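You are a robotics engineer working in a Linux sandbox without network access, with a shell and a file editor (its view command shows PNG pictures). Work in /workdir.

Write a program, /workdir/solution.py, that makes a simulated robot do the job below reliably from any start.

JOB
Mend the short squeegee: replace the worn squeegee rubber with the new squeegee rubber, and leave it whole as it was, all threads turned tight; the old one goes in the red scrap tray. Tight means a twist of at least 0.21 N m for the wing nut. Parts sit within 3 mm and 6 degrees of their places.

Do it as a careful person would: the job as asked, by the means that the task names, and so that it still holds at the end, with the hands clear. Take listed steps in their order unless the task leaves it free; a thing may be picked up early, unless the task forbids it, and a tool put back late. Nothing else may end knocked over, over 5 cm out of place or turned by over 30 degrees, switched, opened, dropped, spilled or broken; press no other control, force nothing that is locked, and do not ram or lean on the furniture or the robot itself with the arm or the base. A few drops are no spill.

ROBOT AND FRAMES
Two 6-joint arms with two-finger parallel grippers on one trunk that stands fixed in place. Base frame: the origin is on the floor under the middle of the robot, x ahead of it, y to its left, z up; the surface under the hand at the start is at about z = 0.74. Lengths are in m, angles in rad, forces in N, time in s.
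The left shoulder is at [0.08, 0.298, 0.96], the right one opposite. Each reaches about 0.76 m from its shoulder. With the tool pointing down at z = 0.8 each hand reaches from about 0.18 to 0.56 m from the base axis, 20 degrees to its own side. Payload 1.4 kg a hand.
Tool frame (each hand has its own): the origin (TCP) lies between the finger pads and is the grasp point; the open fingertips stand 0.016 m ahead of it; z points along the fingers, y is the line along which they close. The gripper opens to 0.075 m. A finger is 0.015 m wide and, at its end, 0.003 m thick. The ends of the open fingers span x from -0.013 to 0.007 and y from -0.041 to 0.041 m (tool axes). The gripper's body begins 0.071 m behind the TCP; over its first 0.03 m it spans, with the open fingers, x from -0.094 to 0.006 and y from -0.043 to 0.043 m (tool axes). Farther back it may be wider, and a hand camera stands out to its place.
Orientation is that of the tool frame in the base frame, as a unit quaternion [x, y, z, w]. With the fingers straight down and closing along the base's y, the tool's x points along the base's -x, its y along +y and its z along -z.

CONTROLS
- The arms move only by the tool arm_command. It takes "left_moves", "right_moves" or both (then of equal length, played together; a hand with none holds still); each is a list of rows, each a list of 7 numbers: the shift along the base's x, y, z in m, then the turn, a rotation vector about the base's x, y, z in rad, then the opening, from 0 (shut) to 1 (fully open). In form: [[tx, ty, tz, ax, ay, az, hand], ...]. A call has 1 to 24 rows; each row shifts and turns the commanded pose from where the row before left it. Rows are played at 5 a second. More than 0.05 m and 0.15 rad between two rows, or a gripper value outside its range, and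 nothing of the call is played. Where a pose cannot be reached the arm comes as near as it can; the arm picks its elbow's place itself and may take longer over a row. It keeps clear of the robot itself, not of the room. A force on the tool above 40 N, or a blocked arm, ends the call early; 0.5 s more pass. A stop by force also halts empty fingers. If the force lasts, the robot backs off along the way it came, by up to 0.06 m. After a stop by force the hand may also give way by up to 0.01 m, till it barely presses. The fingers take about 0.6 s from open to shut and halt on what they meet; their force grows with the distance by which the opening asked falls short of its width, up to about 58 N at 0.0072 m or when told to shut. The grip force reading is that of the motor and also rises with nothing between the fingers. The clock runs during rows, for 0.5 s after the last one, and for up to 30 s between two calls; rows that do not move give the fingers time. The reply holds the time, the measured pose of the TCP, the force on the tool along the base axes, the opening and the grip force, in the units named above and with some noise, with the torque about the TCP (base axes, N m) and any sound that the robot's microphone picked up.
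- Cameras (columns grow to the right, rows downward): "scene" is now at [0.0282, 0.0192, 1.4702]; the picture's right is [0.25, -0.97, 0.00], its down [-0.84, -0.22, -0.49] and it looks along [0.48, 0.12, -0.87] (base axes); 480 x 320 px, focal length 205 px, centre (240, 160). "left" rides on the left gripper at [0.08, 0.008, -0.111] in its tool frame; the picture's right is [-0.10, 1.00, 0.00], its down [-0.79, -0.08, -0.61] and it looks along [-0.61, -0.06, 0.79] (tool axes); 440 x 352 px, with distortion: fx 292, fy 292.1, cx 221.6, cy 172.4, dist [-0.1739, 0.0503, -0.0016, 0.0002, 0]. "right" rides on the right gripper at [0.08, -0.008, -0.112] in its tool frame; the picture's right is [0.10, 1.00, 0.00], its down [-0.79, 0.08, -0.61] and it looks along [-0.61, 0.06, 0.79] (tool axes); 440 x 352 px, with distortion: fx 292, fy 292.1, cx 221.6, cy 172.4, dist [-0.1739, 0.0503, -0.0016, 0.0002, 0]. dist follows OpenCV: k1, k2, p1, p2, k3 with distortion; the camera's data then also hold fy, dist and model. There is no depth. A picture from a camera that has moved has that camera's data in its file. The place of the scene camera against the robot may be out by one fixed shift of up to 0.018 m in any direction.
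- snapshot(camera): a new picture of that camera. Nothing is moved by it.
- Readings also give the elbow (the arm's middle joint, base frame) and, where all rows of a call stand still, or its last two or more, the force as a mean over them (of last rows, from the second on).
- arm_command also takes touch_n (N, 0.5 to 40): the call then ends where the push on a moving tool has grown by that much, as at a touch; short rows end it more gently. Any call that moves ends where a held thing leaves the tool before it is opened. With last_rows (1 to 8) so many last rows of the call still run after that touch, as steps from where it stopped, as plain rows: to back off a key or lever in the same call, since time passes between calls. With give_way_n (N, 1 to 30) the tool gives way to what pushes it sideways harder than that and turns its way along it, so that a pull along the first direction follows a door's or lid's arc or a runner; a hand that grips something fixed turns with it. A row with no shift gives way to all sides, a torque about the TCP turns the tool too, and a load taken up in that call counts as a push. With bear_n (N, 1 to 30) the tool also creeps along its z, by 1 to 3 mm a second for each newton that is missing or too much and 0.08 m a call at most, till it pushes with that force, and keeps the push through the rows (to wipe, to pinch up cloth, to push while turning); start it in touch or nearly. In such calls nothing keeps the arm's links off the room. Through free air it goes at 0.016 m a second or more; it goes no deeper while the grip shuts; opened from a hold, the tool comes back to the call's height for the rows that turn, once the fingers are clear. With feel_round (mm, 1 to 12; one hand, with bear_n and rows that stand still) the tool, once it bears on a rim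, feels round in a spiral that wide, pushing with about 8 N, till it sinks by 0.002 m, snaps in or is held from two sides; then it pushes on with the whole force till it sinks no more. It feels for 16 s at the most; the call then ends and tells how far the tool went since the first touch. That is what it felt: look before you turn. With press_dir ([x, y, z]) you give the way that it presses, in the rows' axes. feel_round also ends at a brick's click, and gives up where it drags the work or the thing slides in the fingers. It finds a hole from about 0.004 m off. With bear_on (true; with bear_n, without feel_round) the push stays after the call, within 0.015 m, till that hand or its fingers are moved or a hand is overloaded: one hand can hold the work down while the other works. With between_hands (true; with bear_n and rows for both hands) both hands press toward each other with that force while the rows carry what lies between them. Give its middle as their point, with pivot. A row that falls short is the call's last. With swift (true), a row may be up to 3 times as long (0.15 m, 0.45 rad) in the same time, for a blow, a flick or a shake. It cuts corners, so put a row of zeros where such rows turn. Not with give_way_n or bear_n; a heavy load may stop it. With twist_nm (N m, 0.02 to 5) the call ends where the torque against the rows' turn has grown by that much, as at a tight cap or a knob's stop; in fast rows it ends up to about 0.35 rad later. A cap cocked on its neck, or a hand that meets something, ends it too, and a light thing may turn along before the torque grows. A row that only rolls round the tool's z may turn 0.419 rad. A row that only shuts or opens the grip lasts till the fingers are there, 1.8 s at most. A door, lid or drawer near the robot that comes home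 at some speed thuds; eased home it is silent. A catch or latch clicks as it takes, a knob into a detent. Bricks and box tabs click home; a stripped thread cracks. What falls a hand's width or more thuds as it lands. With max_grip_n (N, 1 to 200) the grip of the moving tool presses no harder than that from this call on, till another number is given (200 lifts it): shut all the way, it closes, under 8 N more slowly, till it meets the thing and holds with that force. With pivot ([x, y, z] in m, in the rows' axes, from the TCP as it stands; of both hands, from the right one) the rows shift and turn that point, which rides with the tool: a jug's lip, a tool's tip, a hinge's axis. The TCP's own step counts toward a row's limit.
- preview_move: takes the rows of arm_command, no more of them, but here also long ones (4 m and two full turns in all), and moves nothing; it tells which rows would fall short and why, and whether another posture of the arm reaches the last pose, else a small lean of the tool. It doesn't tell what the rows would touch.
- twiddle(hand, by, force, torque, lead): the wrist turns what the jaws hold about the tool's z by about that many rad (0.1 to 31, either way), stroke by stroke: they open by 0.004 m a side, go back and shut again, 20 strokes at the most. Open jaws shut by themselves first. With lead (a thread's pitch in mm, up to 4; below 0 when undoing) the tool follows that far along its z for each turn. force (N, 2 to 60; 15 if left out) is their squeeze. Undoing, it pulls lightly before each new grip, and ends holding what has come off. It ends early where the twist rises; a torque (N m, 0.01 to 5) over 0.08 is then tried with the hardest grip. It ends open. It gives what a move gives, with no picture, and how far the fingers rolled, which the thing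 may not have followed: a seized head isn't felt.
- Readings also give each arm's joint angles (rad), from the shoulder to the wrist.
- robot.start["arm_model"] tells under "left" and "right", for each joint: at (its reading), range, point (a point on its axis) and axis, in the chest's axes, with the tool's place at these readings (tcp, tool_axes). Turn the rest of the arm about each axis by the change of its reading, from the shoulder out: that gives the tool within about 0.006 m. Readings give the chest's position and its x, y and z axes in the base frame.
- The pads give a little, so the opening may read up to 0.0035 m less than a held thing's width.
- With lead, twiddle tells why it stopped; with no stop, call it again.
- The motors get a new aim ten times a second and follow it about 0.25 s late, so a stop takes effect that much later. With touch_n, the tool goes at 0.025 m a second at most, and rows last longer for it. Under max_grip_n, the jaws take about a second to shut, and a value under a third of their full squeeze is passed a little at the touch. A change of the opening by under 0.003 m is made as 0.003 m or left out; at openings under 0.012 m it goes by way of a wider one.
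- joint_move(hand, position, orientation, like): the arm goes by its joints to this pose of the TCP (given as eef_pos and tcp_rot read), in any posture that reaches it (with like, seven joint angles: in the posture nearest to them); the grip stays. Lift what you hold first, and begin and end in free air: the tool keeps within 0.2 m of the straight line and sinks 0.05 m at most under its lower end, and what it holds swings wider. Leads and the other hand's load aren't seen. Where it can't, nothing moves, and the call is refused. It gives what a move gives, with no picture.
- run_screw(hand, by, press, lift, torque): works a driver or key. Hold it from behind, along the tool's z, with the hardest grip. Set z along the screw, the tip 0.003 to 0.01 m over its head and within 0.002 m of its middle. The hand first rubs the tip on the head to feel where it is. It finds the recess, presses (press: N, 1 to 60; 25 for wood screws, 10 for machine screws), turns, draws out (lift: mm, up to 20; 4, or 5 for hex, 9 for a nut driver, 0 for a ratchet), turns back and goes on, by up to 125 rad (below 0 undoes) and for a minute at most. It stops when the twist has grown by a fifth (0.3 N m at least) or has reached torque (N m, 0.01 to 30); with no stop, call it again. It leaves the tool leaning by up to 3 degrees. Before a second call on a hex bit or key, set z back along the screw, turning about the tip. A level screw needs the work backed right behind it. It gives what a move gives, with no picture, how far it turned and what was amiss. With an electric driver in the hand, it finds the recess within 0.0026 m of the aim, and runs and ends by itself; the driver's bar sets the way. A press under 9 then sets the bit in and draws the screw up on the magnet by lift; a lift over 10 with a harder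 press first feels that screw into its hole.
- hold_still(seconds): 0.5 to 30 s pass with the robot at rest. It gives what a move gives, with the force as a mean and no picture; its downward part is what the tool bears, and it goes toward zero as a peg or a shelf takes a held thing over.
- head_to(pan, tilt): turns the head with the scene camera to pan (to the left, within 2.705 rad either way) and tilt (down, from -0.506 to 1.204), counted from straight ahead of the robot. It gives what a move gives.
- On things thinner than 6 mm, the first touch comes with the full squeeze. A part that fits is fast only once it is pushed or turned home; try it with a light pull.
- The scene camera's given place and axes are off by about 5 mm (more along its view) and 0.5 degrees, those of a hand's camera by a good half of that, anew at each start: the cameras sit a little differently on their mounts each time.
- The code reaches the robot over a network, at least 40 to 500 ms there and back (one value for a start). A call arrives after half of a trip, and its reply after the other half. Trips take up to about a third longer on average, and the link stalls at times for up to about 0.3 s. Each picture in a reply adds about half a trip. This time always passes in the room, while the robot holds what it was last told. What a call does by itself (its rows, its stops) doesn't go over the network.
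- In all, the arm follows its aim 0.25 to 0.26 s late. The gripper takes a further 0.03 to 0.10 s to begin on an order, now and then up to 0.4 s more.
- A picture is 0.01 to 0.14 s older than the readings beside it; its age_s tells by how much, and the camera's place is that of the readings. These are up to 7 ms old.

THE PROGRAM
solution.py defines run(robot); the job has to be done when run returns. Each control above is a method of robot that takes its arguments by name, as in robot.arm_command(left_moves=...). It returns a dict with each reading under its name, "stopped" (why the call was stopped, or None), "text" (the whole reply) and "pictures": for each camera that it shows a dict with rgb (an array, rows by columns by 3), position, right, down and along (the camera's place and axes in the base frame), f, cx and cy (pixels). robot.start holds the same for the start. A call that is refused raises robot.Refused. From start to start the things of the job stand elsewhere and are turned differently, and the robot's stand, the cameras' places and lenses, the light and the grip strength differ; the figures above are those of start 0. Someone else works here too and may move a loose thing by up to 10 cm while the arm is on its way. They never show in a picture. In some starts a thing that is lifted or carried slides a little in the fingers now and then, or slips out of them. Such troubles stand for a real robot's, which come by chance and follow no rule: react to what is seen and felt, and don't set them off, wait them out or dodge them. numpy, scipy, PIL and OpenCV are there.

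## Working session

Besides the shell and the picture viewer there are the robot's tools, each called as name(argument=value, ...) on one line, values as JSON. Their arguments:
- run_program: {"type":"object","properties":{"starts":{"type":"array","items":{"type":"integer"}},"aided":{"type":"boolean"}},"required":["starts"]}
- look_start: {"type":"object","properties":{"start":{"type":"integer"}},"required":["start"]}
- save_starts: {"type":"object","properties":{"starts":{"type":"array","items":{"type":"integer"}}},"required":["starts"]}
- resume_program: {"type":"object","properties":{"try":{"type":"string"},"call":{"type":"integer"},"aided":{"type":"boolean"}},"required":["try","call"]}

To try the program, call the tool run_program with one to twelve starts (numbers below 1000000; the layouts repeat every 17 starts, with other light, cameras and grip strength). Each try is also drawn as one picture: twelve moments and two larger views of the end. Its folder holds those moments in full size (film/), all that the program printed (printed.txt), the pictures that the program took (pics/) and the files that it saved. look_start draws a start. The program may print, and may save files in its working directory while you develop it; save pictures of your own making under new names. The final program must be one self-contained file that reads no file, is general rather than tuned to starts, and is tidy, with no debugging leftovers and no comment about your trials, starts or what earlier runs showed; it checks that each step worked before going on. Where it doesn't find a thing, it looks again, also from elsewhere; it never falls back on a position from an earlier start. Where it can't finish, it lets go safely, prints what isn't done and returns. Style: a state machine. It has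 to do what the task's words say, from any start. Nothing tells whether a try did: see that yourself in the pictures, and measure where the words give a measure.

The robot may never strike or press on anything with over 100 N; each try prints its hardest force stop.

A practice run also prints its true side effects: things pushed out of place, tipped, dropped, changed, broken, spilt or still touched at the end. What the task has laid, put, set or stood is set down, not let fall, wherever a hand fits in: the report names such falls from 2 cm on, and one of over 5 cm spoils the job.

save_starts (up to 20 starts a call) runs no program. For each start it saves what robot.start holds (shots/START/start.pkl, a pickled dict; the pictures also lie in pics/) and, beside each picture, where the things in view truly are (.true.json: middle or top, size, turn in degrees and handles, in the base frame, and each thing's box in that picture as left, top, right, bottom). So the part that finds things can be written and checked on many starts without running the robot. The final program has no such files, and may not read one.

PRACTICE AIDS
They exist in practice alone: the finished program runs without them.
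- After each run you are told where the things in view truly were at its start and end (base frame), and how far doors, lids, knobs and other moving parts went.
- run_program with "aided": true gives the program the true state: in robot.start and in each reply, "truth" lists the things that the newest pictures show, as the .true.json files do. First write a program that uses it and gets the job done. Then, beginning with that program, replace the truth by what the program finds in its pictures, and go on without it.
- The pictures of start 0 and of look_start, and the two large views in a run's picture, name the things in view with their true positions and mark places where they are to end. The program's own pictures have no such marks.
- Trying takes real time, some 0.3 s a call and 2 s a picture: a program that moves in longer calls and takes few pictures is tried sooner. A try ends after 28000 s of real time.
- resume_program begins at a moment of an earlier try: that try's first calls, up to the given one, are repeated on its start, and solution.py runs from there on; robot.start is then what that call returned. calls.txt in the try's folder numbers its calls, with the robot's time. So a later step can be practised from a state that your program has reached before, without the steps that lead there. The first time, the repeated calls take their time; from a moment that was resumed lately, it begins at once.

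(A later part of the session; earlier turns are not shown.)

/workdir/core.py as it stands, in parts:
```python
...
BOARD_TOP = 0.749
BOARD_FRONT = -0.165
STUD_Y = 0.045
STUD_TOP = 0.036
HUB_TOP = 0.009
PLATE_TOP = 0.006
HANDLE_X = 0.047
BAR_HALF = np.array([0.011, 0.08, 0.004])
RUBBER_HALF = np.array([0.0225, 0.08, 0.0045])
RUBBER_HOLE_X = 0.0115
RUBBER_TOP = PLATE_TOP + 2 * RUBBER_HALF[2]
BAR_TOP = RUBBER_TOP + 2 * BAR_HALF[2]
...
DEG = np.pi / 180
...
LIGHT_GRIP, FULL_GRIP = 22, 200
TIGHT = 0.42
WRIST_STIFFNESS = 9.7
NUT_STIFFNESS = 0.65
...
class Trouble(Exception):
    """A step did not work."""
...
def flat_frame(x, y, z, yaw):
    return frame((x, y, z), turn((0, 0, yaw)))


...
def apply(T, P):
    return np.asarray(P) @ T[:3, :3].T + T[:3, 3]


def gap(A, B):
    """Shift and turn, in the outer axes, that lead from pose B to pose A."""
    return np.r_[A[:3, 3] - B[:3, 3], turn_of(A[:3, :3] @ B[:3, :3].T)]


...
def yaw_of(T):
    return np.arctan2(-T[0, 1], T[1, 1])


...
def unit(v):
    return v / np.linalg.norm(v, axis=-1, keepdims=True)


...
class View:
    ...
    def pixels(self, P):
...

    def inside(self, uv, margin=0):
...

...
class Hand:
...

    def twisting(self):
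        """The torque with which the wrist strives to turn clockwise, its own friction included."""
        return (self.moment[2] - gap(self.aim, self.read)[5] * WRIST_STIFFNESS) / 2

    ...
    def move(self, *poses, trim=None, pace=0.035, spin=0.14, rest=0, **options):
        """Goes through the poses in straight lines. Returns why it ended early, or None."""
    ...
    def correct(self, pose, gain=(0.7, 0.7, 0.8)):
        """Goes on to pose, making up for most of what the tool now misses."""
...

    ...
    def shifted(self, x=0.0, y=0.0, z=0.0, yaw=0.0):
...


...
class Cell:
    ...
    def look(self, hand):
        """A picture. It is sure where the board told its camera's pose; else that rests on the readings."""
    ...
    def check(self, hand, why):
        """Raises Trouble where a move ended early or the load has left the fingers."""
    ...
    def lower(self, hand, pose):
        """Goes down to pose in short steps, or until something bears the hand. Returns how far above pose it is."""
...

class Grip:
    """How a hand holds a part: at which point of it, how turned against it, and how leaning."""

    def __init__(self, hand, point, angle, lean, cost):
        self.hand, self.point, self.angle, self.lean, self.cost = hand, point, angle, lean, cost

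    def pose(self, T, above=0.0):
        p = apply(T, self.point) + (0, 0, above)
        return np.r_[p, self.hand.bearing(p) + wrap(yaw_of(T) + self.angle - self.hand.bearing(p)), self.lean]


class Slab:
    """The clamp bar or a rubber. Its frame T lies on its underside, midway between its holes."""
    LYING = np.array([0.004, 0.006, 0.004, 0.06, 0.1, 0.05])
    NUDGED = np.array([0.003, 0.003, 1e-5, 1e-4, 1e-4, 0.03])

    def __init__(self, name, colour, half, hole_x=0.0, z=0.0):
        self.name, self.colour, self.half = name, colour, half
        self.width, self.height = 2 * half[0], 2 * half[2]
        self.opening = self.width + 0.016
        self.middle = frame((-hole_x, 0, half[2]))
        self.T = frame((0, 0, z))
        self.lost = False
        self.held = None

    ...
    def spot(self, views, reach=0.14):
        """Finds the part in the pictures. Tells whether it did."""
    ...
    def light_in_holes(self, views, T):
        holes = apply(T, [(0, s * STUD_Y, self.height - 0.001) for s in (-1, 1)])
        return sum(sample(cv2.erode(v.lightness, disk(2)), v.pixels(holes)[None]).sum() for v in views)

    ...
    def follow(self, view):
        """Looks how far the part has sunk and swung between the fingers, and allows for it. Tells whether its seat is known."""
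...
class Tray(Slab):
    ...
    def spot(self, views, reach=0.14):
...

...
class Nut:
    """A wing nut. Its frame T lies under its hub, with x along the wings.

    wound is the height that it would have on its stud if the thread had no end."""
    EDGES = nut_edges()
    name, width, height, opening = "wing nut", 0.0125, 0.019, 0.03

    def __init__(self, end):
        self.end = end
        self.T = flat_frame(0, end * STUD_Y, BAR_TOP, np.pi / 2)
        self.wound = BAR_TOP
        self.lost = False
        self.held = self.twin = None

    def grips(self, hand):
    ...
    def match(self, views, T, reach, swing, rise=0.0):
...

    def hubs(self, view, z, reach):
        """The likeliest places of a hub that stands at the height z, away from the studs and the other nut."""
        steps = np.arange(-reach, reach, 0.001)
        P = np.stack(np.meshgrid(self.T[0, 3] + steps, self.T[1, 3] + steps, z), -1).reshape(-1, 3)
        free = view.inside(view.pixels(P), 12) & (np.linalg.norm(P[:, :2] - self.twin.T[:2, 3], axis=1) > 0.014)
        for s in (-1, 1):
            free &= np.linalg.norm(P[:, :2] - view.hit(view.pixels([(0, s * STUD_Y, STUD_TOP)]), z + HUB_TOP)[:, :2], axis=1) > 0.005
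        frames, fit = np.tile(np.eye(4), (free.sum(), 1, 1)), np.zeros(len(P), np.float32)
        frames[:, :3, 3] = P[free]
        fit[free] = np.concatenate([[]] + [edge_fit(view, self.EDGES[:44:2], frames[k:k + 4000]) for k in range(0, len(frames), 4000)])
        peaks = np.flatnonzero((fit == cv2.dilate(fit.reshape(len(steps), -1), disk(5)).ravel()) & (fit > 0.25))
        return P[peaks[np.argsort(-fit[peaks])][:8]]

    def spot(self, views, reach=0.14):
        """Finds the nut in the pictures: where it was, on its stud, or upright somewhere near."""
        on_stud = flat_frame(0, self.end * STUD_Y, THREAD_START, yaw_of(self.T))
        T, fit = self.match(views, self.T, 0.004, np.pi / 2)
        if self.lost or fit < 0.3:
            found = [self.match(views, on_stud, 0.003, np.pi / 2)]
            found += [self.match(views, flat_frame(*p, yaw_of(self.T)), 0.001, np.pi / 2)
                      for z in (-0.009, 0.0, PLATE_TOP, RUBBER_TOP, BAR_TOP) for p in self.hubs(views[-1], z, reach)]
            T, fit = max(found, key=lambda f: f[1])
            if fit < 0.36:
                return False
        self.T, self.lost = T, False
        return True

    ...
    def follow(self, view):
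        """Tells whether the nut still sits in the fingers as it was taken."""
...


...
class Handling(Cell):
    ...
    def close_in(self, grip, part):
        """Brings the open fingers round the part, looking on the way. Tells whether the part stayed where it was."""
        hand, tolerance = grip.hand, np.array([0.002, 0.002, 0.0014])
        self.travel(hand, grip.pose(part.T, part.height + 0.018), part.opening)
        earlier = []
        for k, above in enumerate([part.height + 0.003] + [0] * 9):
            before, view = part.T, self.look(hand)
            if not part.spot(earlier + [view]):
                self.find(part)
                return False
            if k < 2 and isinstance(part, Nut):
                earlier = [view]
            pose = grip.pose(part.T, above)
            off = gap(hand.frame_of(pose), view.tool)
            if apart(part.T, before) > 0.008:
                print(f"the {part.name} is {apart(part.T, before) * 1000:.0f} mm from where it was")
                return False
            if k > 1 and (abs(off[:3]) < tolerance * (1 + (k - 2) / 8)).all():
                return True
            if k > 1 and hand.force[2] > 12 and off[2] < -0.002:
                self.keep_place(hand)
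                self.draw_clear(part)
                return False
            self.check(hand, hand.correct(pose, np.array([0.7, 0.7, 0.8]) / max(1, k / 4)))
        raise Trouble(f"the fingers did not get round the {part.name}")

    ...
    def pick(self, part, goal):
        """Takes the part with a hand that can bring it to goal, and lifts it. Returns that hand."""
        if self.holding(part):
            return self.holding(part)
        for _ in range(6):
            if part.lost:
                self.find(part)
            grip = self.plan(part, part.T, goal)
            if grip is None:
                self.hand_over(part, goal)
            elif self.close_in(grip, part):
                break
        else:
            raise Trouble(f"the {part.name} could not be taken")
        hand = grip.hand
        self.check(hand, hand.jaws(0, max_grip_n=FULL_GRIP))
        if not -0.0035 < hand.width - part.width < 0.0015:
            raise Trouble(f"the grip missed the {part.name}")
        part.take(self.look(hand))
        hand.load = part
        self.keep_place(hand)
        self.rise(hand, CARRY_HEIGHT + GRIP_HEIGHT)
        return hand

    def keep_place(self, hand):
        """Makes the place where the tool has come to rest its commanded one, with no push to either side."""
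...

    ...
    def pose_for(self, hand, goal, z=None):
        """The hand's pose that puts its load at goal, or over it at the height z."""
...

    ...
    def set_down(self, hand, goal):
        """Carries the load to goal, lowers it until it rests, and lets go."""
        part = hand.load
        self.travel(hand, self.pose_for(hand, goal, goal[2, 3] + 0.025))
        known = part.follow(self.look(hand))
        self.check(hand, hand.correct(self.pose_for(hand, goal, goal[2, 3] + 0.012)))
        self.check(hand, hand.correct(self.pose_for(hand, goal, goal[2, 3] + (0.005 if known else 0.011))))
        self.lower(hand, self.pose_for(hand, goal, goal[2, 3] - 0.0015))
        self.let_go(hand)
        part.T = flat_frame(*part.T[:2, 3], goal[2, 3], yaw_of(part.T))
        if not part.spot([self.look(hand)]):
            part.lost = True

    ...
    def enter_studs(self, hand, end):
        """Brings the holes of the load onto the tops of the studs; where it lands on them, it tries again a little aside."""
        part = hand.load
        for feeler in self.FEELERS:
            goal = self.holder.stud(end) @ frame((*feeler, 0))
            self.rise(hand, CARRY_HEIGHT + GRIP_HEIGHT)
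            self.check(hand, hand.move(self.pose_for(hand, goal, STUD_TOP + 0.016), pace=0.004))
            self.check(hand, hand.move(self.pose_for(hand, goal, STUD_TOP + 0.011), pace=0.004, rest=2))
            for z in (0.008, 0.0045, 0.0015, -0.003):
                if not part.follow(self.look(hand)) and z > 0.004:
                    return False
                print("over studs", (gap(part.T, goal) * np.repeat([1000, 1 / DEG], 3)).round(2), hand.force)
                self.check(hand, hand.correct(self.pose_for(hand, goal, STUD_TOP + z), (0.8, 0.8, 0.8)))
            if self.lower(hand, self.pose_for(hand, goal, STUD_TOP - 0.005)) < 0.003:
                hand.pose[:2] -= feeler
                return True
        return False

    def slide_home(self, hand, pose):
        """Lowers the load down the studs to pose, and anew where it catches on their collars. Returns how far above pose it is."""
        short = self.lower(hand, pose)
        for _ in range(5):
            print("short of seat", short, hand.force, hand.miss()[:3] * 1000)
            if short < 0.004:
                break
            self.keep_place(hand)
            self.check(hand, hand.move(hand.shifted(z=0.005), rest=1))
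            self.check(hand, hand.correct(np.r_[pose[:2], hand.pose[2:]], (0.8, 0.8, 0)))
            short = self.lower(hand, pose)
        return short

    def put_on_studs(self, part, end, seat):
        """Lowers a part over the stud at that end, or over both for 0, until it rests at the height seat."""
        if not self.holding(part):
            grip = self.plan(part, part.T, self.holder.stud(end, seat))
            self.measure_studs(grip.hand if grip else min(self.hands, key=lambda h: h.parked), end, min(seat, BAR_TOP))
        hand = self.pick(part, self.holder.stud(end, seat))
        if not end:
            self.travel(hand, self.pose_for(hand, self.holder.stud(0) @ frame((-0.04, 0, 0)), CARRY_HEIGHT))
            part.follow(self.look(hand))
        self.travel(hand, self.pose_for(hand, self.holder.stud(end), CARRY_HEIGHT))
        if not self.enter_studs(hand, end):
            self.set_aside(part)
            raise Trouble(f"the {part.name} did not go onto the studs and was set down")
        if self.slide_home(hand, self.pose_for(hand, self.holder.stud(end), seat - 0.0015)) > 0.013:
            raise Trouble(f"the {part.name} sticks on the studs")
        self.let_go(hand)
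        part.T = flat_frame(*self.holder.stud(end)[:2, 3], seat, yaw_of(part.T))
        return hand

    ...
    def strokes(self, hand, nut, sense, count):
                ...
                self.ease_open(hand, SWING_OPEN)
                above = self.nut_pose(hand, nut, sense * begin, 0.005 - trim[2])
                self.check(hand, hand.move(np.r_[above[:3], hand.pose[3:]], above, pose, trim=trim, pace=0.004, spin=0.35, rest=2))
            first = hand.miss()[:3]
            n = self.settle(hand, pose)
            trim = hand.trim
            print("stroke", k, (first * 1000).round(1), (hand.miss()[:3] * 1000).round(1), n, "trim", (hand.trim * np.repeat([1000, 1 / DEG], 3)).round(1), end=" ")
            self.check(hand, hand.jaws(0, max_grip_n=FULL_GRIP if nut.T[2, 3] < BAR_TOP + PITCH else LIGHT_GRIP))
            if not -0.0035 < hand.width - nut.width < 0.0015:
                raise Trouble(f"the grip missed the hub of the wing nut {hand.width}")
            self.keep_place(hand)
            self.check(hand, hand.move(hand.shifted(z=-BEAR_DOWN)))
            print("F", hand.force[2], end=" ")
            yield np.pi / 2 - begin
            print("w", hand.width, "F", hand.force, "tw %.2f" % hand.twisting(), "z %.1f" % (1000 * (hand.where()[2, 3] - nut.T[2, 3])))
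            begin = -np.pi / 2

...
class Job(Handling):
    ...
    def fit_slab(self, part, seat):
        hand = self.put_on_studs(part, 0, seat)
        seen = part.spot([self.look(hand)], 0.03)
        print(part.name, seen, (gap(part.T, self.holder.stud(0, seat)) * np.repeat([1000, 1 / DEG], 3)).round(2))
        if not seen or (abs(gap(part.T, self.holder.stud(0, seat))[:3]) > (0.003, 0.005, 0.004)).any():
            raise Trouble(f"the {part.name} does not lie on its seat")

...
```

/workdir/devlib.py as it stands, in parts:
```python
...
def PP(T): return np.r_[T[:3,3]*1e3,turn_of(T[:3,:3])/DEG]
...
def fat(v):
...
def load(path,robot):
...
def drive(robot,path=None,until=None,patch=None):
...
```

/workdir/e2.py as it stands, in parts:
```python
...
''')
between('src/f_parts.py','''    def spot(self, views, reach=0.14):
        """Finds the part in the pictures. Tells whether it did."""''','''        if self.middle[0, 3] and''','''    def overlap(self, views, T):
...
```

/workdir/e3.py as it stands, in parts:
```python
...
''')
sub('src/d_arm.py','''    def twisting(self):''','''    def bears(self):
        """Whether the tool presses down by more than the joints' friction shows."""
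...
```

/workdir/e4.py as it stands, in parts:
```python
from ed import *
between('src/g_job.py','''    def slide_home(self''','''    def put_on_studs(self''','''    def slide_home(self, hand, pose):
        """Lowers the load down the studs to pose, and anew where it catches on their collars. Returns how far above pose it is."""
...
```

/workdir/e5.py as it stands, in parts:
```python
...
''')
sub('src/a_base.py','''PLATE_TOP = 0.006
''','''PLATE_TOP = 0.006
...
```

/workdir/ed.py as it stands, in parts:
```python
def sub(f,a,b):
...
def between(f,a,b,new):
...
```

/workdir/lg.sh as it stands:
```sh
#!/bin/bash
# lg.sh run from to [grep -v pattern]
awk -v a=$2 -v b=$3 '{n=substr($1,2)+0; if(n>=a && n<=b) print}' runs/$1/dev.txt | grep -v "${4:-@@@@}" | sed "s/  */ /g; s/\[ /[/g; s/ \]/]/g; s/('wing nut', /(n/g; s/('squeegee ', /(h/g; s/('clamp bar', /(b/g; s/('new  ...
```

```bash
cd /workdir && python - <<'E'
from ed import *
f='src/g_job.py'
between(f,'    def slide_home(self, hand, pose):','    def put_on_studs(','''    def slide_home(self, hand, end, seat):
        """Lowers the load down the studs; while it catches on their collars, it is eased up and lowered a little aside.

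        Returns how far above its seat it stays."""
        part = hand.load
        for k in range(24):
            radius = 0.0005 * np.sqrt(k % 8)
            goal = self.holder.stud(end) @ flat_frame(radius * np.cos(2.4 * k), radius * np.sin(2.4 * k), 0, 0.5 * DEG * np.sin(k))
            pose = self.pose_for(hand, goal, seat - 0.0015)
            if k:
                self.keep_place(hand)
                self.check(hand, hand.move(hand.shifted(z=0.005), rest=1))
                self.check(hand, hand.correct(np.r_[pose[:2], hand.pose[2], pose[3:]], (0.8, 0.8, 0)))
            felt = self.lower(hand, pose)
            part.follow(self.look(hand))
            short = apply(part.T, part.holes)[:, 2].max() - seat
            print("short of seat %.1f felt %.1f" % (short * 1000, felt * 1000), hand.force)
            if short < 0.004:
                break
        return short

''')
sub(f,'''        if self.slide_home(hand, self.pose_for(hand, self.holder.stud(end), seat - 0.0015)) > 0.013:''','''        if self.slide_home(hand, end, seat) > 0.012:''')
sub(f,'''                if not part.follow(self.look(hand)) and z > 0.004:
                    return False
''','''                if not part.follow(self.look(hand)) and z > 0.004 or not hand.spans(part):
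                    return False
                if hand.force[2] > HARD_PUSH:
                    break
''')
sub(f,'''        if not -0.0035 < hand.width - part.width < 0.0015:
            raise Trouble(f"the grip missed the {part.name}")''','''        if not hand.spans(part):
            raise Trouble(f"the grip missed the {part.name}")''')
sub(f,'''            if not -0.0035 < hand.width - nut.width < 0.0015:
''','''            if not hand.spans(nut):
''')
sub(f,'''        known = part.follow(self.look(hand))
''','''        known = part.follow(self.look(hand)) and hand.spans(part)
''')
sub(f,"hand.force[2] > 12 and","hand.force[2] > HARD_PUSH and")
sub(f,'''        if not seen or (abs(gap(part.T, self.holder.stud(0, seat))[:3]) > (0.003, 0.005, 0.004)).any():''',
'''        if not seen or (abs(gap(part.T, self.holder.stud(0, seat))[:4]) > (0.003, 0.005, 0.004, 3 * DEG)).any():''')
sub('src/d_arm.py','''    def twisting(self):''','''    def spans(self, part):
        """Whether the fingers are as far apart as the part is wide."""
        return -0.0035 < self.width - part.width < 0.0015

    def twisting(self):''')
sub('src/a_base.py','''BOARD_FRONT = -0.165
''','''BOARD_FRONT, BOARD_BACK, BOARD_END = -0.165, 0.105, 0.36
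BENCH_TOP = -0.009
''')
sub('src/a_base.py','''TIGHT = 0.42
''','''HARD_PUSH = 12
TIGHT = 0.42
''')
f='src/f_parts.py'
sub(f,'''    NUDGED = np.array([0.003, 0.003, 1e-5, 1e-4, 1e-4, 0.03])
''','''    NUDGED = np.array([0.003, 0.003, 1e-5, 1e-4, 1e-4, 0.03])
    holes = np.array([(0, -STUD_Y, 0), (0, STUD_Y, 0)])
''')
sub(f,'''        holes = apply(T, [(0, s * STUD_Y, self.height - 0.001) for s in (-1, 1)])
''','''        holes = apply(T, self.holes + (0, 0, self.height - 0.001))
''')
sub(f,'''    name, width, height, opening = "wing nut", 0.0125, 0.019, 0.03
''','''    name, width, height, opening, holes = "wing nut", 0.0125, 0.019, 0.03, np.zeros((1, 3))
''')
between(f,'    def hubs(self, view, z, reach):','        frames, fit = np.tile','''    def hubs(self, view, reach):
        """The likeliest places of a hub that stands on something, away from the studs and the other nut."""
        steps = np.arange(-reach, reach, 0.001)
        x, y = (a.ravel() for a in np.meshgrid(self.T[0, 3] + steps, self.T[1, 3] + steps))
        P = np.c_[x, y, surface(x, y)]
        free = view.inside(view.pixels(P), 12) & (np.linalg.norm(P[:, :2] - self.twin.T[:2, 3], axis=1) > 0.014)
        for stud in Slab.holes + (0, 0, STUD_TOP):
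            free &= np.linalg.norm(np.cross(P + (0, 0, HUB_TOP) - stud, unit(stud - view.eye)), axis=1) > 0.004
''')
sub(f,"[:8]]","[:16]]")
sub(f,'''            found += [self.match(views, flat_frame(*p, yaw_of(self.T)), 0.001, np.pi / 2)
                      for z in (-0.009, 0.0, PLATE_TOP, RUBBER_TOP, BAR_TOP) for p in self.hubs(views[-1], z, reach)]
''','''            found += [self.match(views, flat_frame(*p, yaw_of(self.T)), 0.001, np.pi / 2) for p in self.hubs(views[-1], reach)]
''')
sub(f,'''class Grip:
''','''def surface(x, y):
    """The height of the bench, the board or the assembled squeegee at these places."""
    squeegee, board = abs(y) < BAR_HALF[1], (BOARD_FRONT < x) & (x < BOARD_BACK) & (abs(y) < BOARD_END)
    return np.select([squeegee & (abs(x) < BAR_HALF[0]), squeegee & (abs(x + RUBBER_HOLE_X) < RUBBER_HALF[0]),
                      squeegee & (0 < x) & (x < HANDLE_X), board], [BAR_TOP, RUBBER_TOP, PLATE_TOP, 0.0], BENCH_TOP)


class Grip:
''')
E
./build.sh; cat > t_nf2.py <<'E'
import os,sys,pickle,glob,time
sys.path.insert(0,'/workdir'); os.chdir('/workdir/my')
from devlib import *
import core; core.print=lambda *a,**k:None
cases={'18':[(692,),(695,),(697,),(700,)],'13':[(695,)],'15':[(479,)],'22':[(514,)],'27':[(763,)],'43':[(695,)]}
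for s,cs in cases.items():
    V=pickle.load(open(f'/workdir/runs/034_start{s}/views.pkl','rb'))
    for (n,) in cs:
        v=fat([x for x in V if x[0]==n][0][3])
        p=max((int(f.split('_')[-1][:-4]),f) for f in glob.glob(f'/workdir/runs/034_start{s}/s_*.pkl') if int(f.split('_')[-1][:-4])<=n)[1]
        job=pickle.load(open(p,'rb')); nut=job.nut; nut.lost=True; t=time.time()
        ok=nut.spot([v]); print(s,n,ok,PP(nut.T),nut.match([v],nut.T,0.001,0.2)[1].round(2),'%.1fs'%(time.time()-t))
E
python t_nf2.py; for c in "13 695" "15 479" "22 514" "27 763" "43 695"; do set -- $c; W=200 ./lg.sh 034_start$1 $2 $(($2+8)) | grep look | cut -c1-200|head -4; done
```

```text
18 692 False [-74.13  61.15   0.     0.     0.    61.79] 0.05 0.2s
18 695 False [-74.13  61.15   0.     0.     0.    61.79] 0.07 0.1s
18 697 True [-75.22 112.98   0.     0.     0.    48.08] 0.48 0.2s
18 700 True [-75.21 112.98   0.     0.     0.    49.09] 0.44 0.2s
13 695 True [-75.72  60.45   0.     0.     0.   -47.49] 0.47 0.2s
15 479 True [ -78.94 -136.29    0.      0.      0.     20.8 ] 0.52 0.2s
22 514 True [-122.82    4.18    0.      0.      0.    -24.45] 0.49 0.2s
27 763 True [-75.12  60.64   0.     0.     0.   -31.82] 0.47 0.2s
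43 695 True [-73.93 113.89   0.     0.     0.   -28.19] 0.52 0.1s
[695] look r [-78.49 59.84 40.01] miss [2.45 0.71 -0.01 0.3 0.12 -1.11] F [-2.2 -0.4 2.] w 0.0297 [(n[380,70,758],133,0),(n[455,-34,781],118,0)]
[699] look r [-77.89 58.47 40.79] miss [2.16 1.99 -0.79 0.39 -0.26 -0.36] F [0.2 0.4 1.6] w 0.0297 [(n[380,70,758],133,0),(n[455,-34,781],118,0)]
[701] look r [-75.6 61.18 24.66] miss [-0.13 -0.85 0.34 0.04 0.03 0.66] F [-0.57 -0.6 1.58] w 0.0297 [(n[380,70,758],133,0),(n[455,-34,781],118,0)]
[703] look r [-76.08 60.59 3.08] miss [0.33 -0.23 -0.08 0.06 0.01 -0.19] F [-1.7 -1.75 2.29] w 0.0297 [(n[380,70,758],133,0),(n[455,-34,781],118,0)]
[479] look r [-76.61 -61.39 41.61] miss [1.28 1.6 -1.61 0.04 -0.44 -1.03] F [0.5 -0.8 1.9] w 0.0301 [(n[381,-31,758],39,0),(n[377,-226,758],-159,0)]
[483] look r [-80.52 -138.95 41.94] miss [1.58 2.66 -1.94 0.4 -0.27 0.47] F [-0.6 -1.4 2.6] w 0.0301 [(n[381,-31,758],39,0),(n[377,-226,758],-159,0)]
[485] look r [-79.24 -137.05 25.19] miss [0.25 0.89 -0.19 0.35 -0.06 -0.54] F [-0.25 -0.29 2.16] w 0.0301 [(n[381,-31,758],39,0),(n[377,-226,758],-159,0)]
[487] look r [-79.23 -136.9 3.14] miss [0.12 0.7 -0.14 0.33 -0.02 -0.57] F [-0.04 -0.31 2.09] w 0.0301 [(n[381,-31,758],39,0),(n[377,-226,758],-159,0)]
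[514] look r [-75.29 -60.77 42.83] miss [0.75 0.7 -2.83 -0.13 -0.17 -0.39] F [0.6 -1.7 2.2] w 0.03 [(n[381,-31,758],43,0),(n[333,-86,758],-24,0)]
[518] look r [-124.84 4.51 42.27] miss [2.02 -0.32 -2.27 -0.18 -0.24 -0.62] F [0.2 -0.5 2.6] w 0.03 [(n[381,-31,758],43,0),(n[333,-86,758],-24,0)]
[520] look r [-123.69 5.18 25.34] miss [0.94 -1.04 -0.34 -0.24 -0.07 -0.34] F [-0.38 -0.1 2.14] w 0.03 [(n[381,-31,758],43,0),(n[333,-86,758],-24,0)]
[522] look r [-123.32 4.58 2.55] miss [0.54 -0.42 0.45 0.03 -0.1 -0.29] F [-0.64 0.06 2.13] w 0.03 [(n[381,-31,758],43,0),(n[333,-86,758],-24,0)]
[763] look r [-77.67 60.14 40.63] miss [2.31 0.7 -0.63 0.39 -0.71 -0.76] F [-1.7 -1.3 1.1] w 0.0298 [(n[381,70,758],146,0),(n[455,-35,781],104,0)]
[767] look r [-77.72 59.93 41.78] miss [2.6 0.7 -1.78 0.11 -0.94 -0.29] F [-0.1 -0.9 1.9] w 0.0298 [(n[381,70,758],146,0),(n[455,-35,781],104,0)]
[769] look r [-77.45 58.95 21.41] miss [2.35 1.31 3.59 0.37 -0.78 0.11] F [-0.03 -0.14 1.86] w 0.0298 [(n[381,70,758],146,0),(n[455,-35,781],104,0)]
[771] look r [-74.64 61.9 5.58] miss [-0.37 -1.55 -2.58 -0.45 0. -0.57] F [0.24 0.19 1.61] w 0.0298 [(n[381,70,758],146,0),(n[455,-35,781],104,0)]
[695] look l [-74.17 59.83 43.58] miss [-0.52 -1. -3.58 0.03 -0.17 1.24] F [0. 0.8 1.8] w 0.0296 [(n[432,174,758],-28,0),(n[505,15,781],-177,0)]
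[699] look l [-71.06 117. 43.58] miss [-2.87 -3.1 -3.58 -0.87 0.21 -0.1] F [0.3 -0.1 1.] w 0.0296 [(n[432,174,758],-28,0),(n[505,15,781],-177,0)]
[701] look l [-72.34 115. 23.78] miss [-1.52 -0.99 1.22 -0.32 0.1 -0.02] F [-0.14 0.1 2.05] w 0.0296 [(n[432,174,758],-28,0),(n[505,15,781],-177,0)]
[703] look l [-74.9 115.8 2.42] miss [1.01 -1.83 0.58 -0.43 -0.22 0.11] F [-1.22 0.97 3.23] w 0.0296 [(n[432,174,758],-28,0),(n[505,15,781],-177,0)]
```

```bash
cd /workdir && W=200 ./lg.sh 034_start13 150 185 "stroke\|follow\|take" | cut -c1-200 | tail -8; W=200 ./lg.sh 034_start13 685 696; python - <<'E'
import os,sys,pickle,glob,time
sys.path.insert(0,'/workdir'); os.chdir('/workdir/my')
from devlib import *
for s in (13,27):
  for f in sorted(glob.glob(f'/workdir/runs/034_start{s}/s_*.pkl'),key=lambda f:int(f.split('_')[-1][:-4]))[1:]:
    job=pickle.load(open(f,'rb')); print(s,f.split('/')[-1],job.state,PP(job.nuts[0].T),job.nuts[0].lost)
E
```

```text
[157] look l [-2.69 44.75 56.84] miss [2.05 -0.34 -2.65 0.43 -0.62 0.45] F [1.31 -0.57 1.39] w 0.0297 [(n[454,54,787],-145,0),(n[455,-35,781],-90,0)]
[159] look l [-0.81 45.13 35.56] miss [0.19 -0.69 -3.36 0.25 -0.17 -0.2] F [-2.04 1.32 1.92] w 0.0297 [(n[454,54,787],-145,0),(n[455,-35,781],-90,0)]
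[161] look l [-0.63 45.74 31.7] miss [-0.32 -1.21 0.49 -0.02 0.01 -1.] F [-2.98 1.99 1.57] w 0.0297 [(n[454,54,787],-145,0),(n[455,-35,781],-90,0)]
[163] look l [0.42 45.18 31.56] miss [-1.37 -0.66 0.63 0.04 0.31 -0.94] F [-3.83 2.52 1.1] w 0.0117 [(n[455,55,787],-149,0),(n[455,-35,781],-90,0)]
[169] look l [-73.85 64.28 31.21] miss [-0.86 -4.52 -3.85 -1.02 -0.47 0.04] F [0. 0.4 2.4] w 0.0117 [(n[381,74,787],133,1),(n[455,-35,781],-90,0)]
[177] look l [-74.94 61.16 10.21] miss [0.28 -1.08 3.88 -0.19 0.01 -0.04] F [4.3 -3.7 -2.3] w 0.0228 [(n[380,70,758],133,0),(n[455,-35,781],-90,0)]
[177] === STATE unscrew_nut -1 clock 366.7 pics 29 real 637
[182] look r [0.67 -47.06 49.94] miss [-0.67 2.06 -3.44 0.79 0.14 0.5] F [-0.4 0.7 2.5] w 0.0429 [(n[380,70,758],133,0),(n[455,-35,781],-90,0)]
[687] look r [0.04 -43.74 45.96] miss [-0.39 -1.31 0.54 -0.14 -0.32 -0.93] F [-4.9 -2.72 -0.53] w 0.0432 [(n[455,-34,781],118,0)]
[687] nut -1: [-0.07 -44.86 22.77] 118 fit 0.41 drag [0.09 0.1 0.08]
[687] === STATE fit_nut 1 clock 1337.5 pics 98 real 2241
[690] look r [-2.24 46.46 70.99] miss [2.24 -1.46 -0.99 0.45 0.42 0.11] F [-8. -6.6 -0.7] w 0.075 [(n[380,70,758],133,0),(n[455,-34,781],118,0)]
[692] look r [2.46 42.8 71.45] miss [-2.46 2.2 -1.45 0.18 0.61 0.34] F [-7.9 -7.3 -1.5] w 0.075 [(n[380,70,758],133,0),(n[455,-34,781],118,0)]
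[692] studs (1,): [0.1 0.8] -0.00 fit 0.57
[695] look r [-78.49 59.84 40.01] miss [2.45 0.71 -0.01 0.3 0.12 -1.11] F [-2.2 -0.4 2.] w 0.0297 [(n[380,70,758],133,0),(n[455,-34,781],118,0)]
[695] the wing nut is 70 mm from where it was
13 s_152.pkl remove_nut [-0.91 44.56 29.19  0.    0.   35.72] False
13 s_177.pkl unscrew_nut [-76.04  60.55   0.     0.     0.    41.14] False
13 s_306.pkl remove_nut [-76.04  60.55   0.     0.     0.    41.14] False
13 s_333.pkl remove_bar [-76.04  60.55   0.     0.     0.    41.14] False
13 s_359.pkl scrap_old [-76.04  60.55   0.     0.     0.    41.14] False
13 s_392.pkl fit_new [-76.04  60.55   0.     0.     0.    41.14] False
13 s_466.pkl fit_bar [-76.04  60.55   0.     0.     0.    41.14] False
13 s_510.pkl fit_nut [-76.04  60.55   0.     0.     0.    41.14] False
13 s_549.pkl tighten_nut [-76.04  60.55   0.     0.     0.    41.14] False
13 s_687.pkl fit_nut [-76.04  60.55   0.     0.     0.    41.14] False
13 s_728.pkl tighten_nut [ 0.1 45.8 29.   0.   0.  36.2] False
13 s_862.pkl inspect [ 0.51 45.68 22.58  0.    0.   10.54] False
13 s_870.pkl done [ 0.51 45.68 22.58  0.    0.   10.54] False
27 s_152.pkl remove_nut [-0.35 44.68 29.31  0.    0.   41.94] False
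27 s_175.pkl unscrew_nut [-75.37  60.85   0.     0.     0.    51.16] False
27 s_299.pkl remove_nut [-75.37  60.85   0.     0.     0.    51.16] False
27 s_324.pkl remove_bar [-75.37  60.85   0.     0.     0.    51.16] False
27 s_351.pkl scrap_old [-75.37  60.85   0.     0.     0.    51.16] False
27 s_384.pkl fit_new [-75.37  60.85   0.     0.     0.    51.16] False
27 s_456.pkl fit_new [-75.37  60.85   0.     0.     0.    51.16] False
27 s_511.pkl fit_bar [-75.37  60.85   0.     0.     0.    51.16] False
27 s_557.pkl fit_nut [-75.37  60.85   0.     0.     0.    51.16] False
27 s_608.pkl tighten_nut [-75.37  60.85   0.     0.     0.    51.16] False
27 s_755.pkl fit_nut [-75.37  60.85   0.     0.     0.    51.16] False
27 s_798.pkl tighten_nut [ 0.11 45.74 29.    0.    0.   43.06] False
27 s_923.pkl inspect [ 0.22 45.19 22.82  0.    0.   29.42] False
27 s_931.pkl done [ 0.22 45.19 22.82  0.    0.   29.42] False
```

```bash
cd /workdir && cat > solution.py <<'E'
import sys; sys.path.insert(0,'/workdir')
from devlib import *
def run(robot): drive(robot)
E
```

```text
(no output)
```

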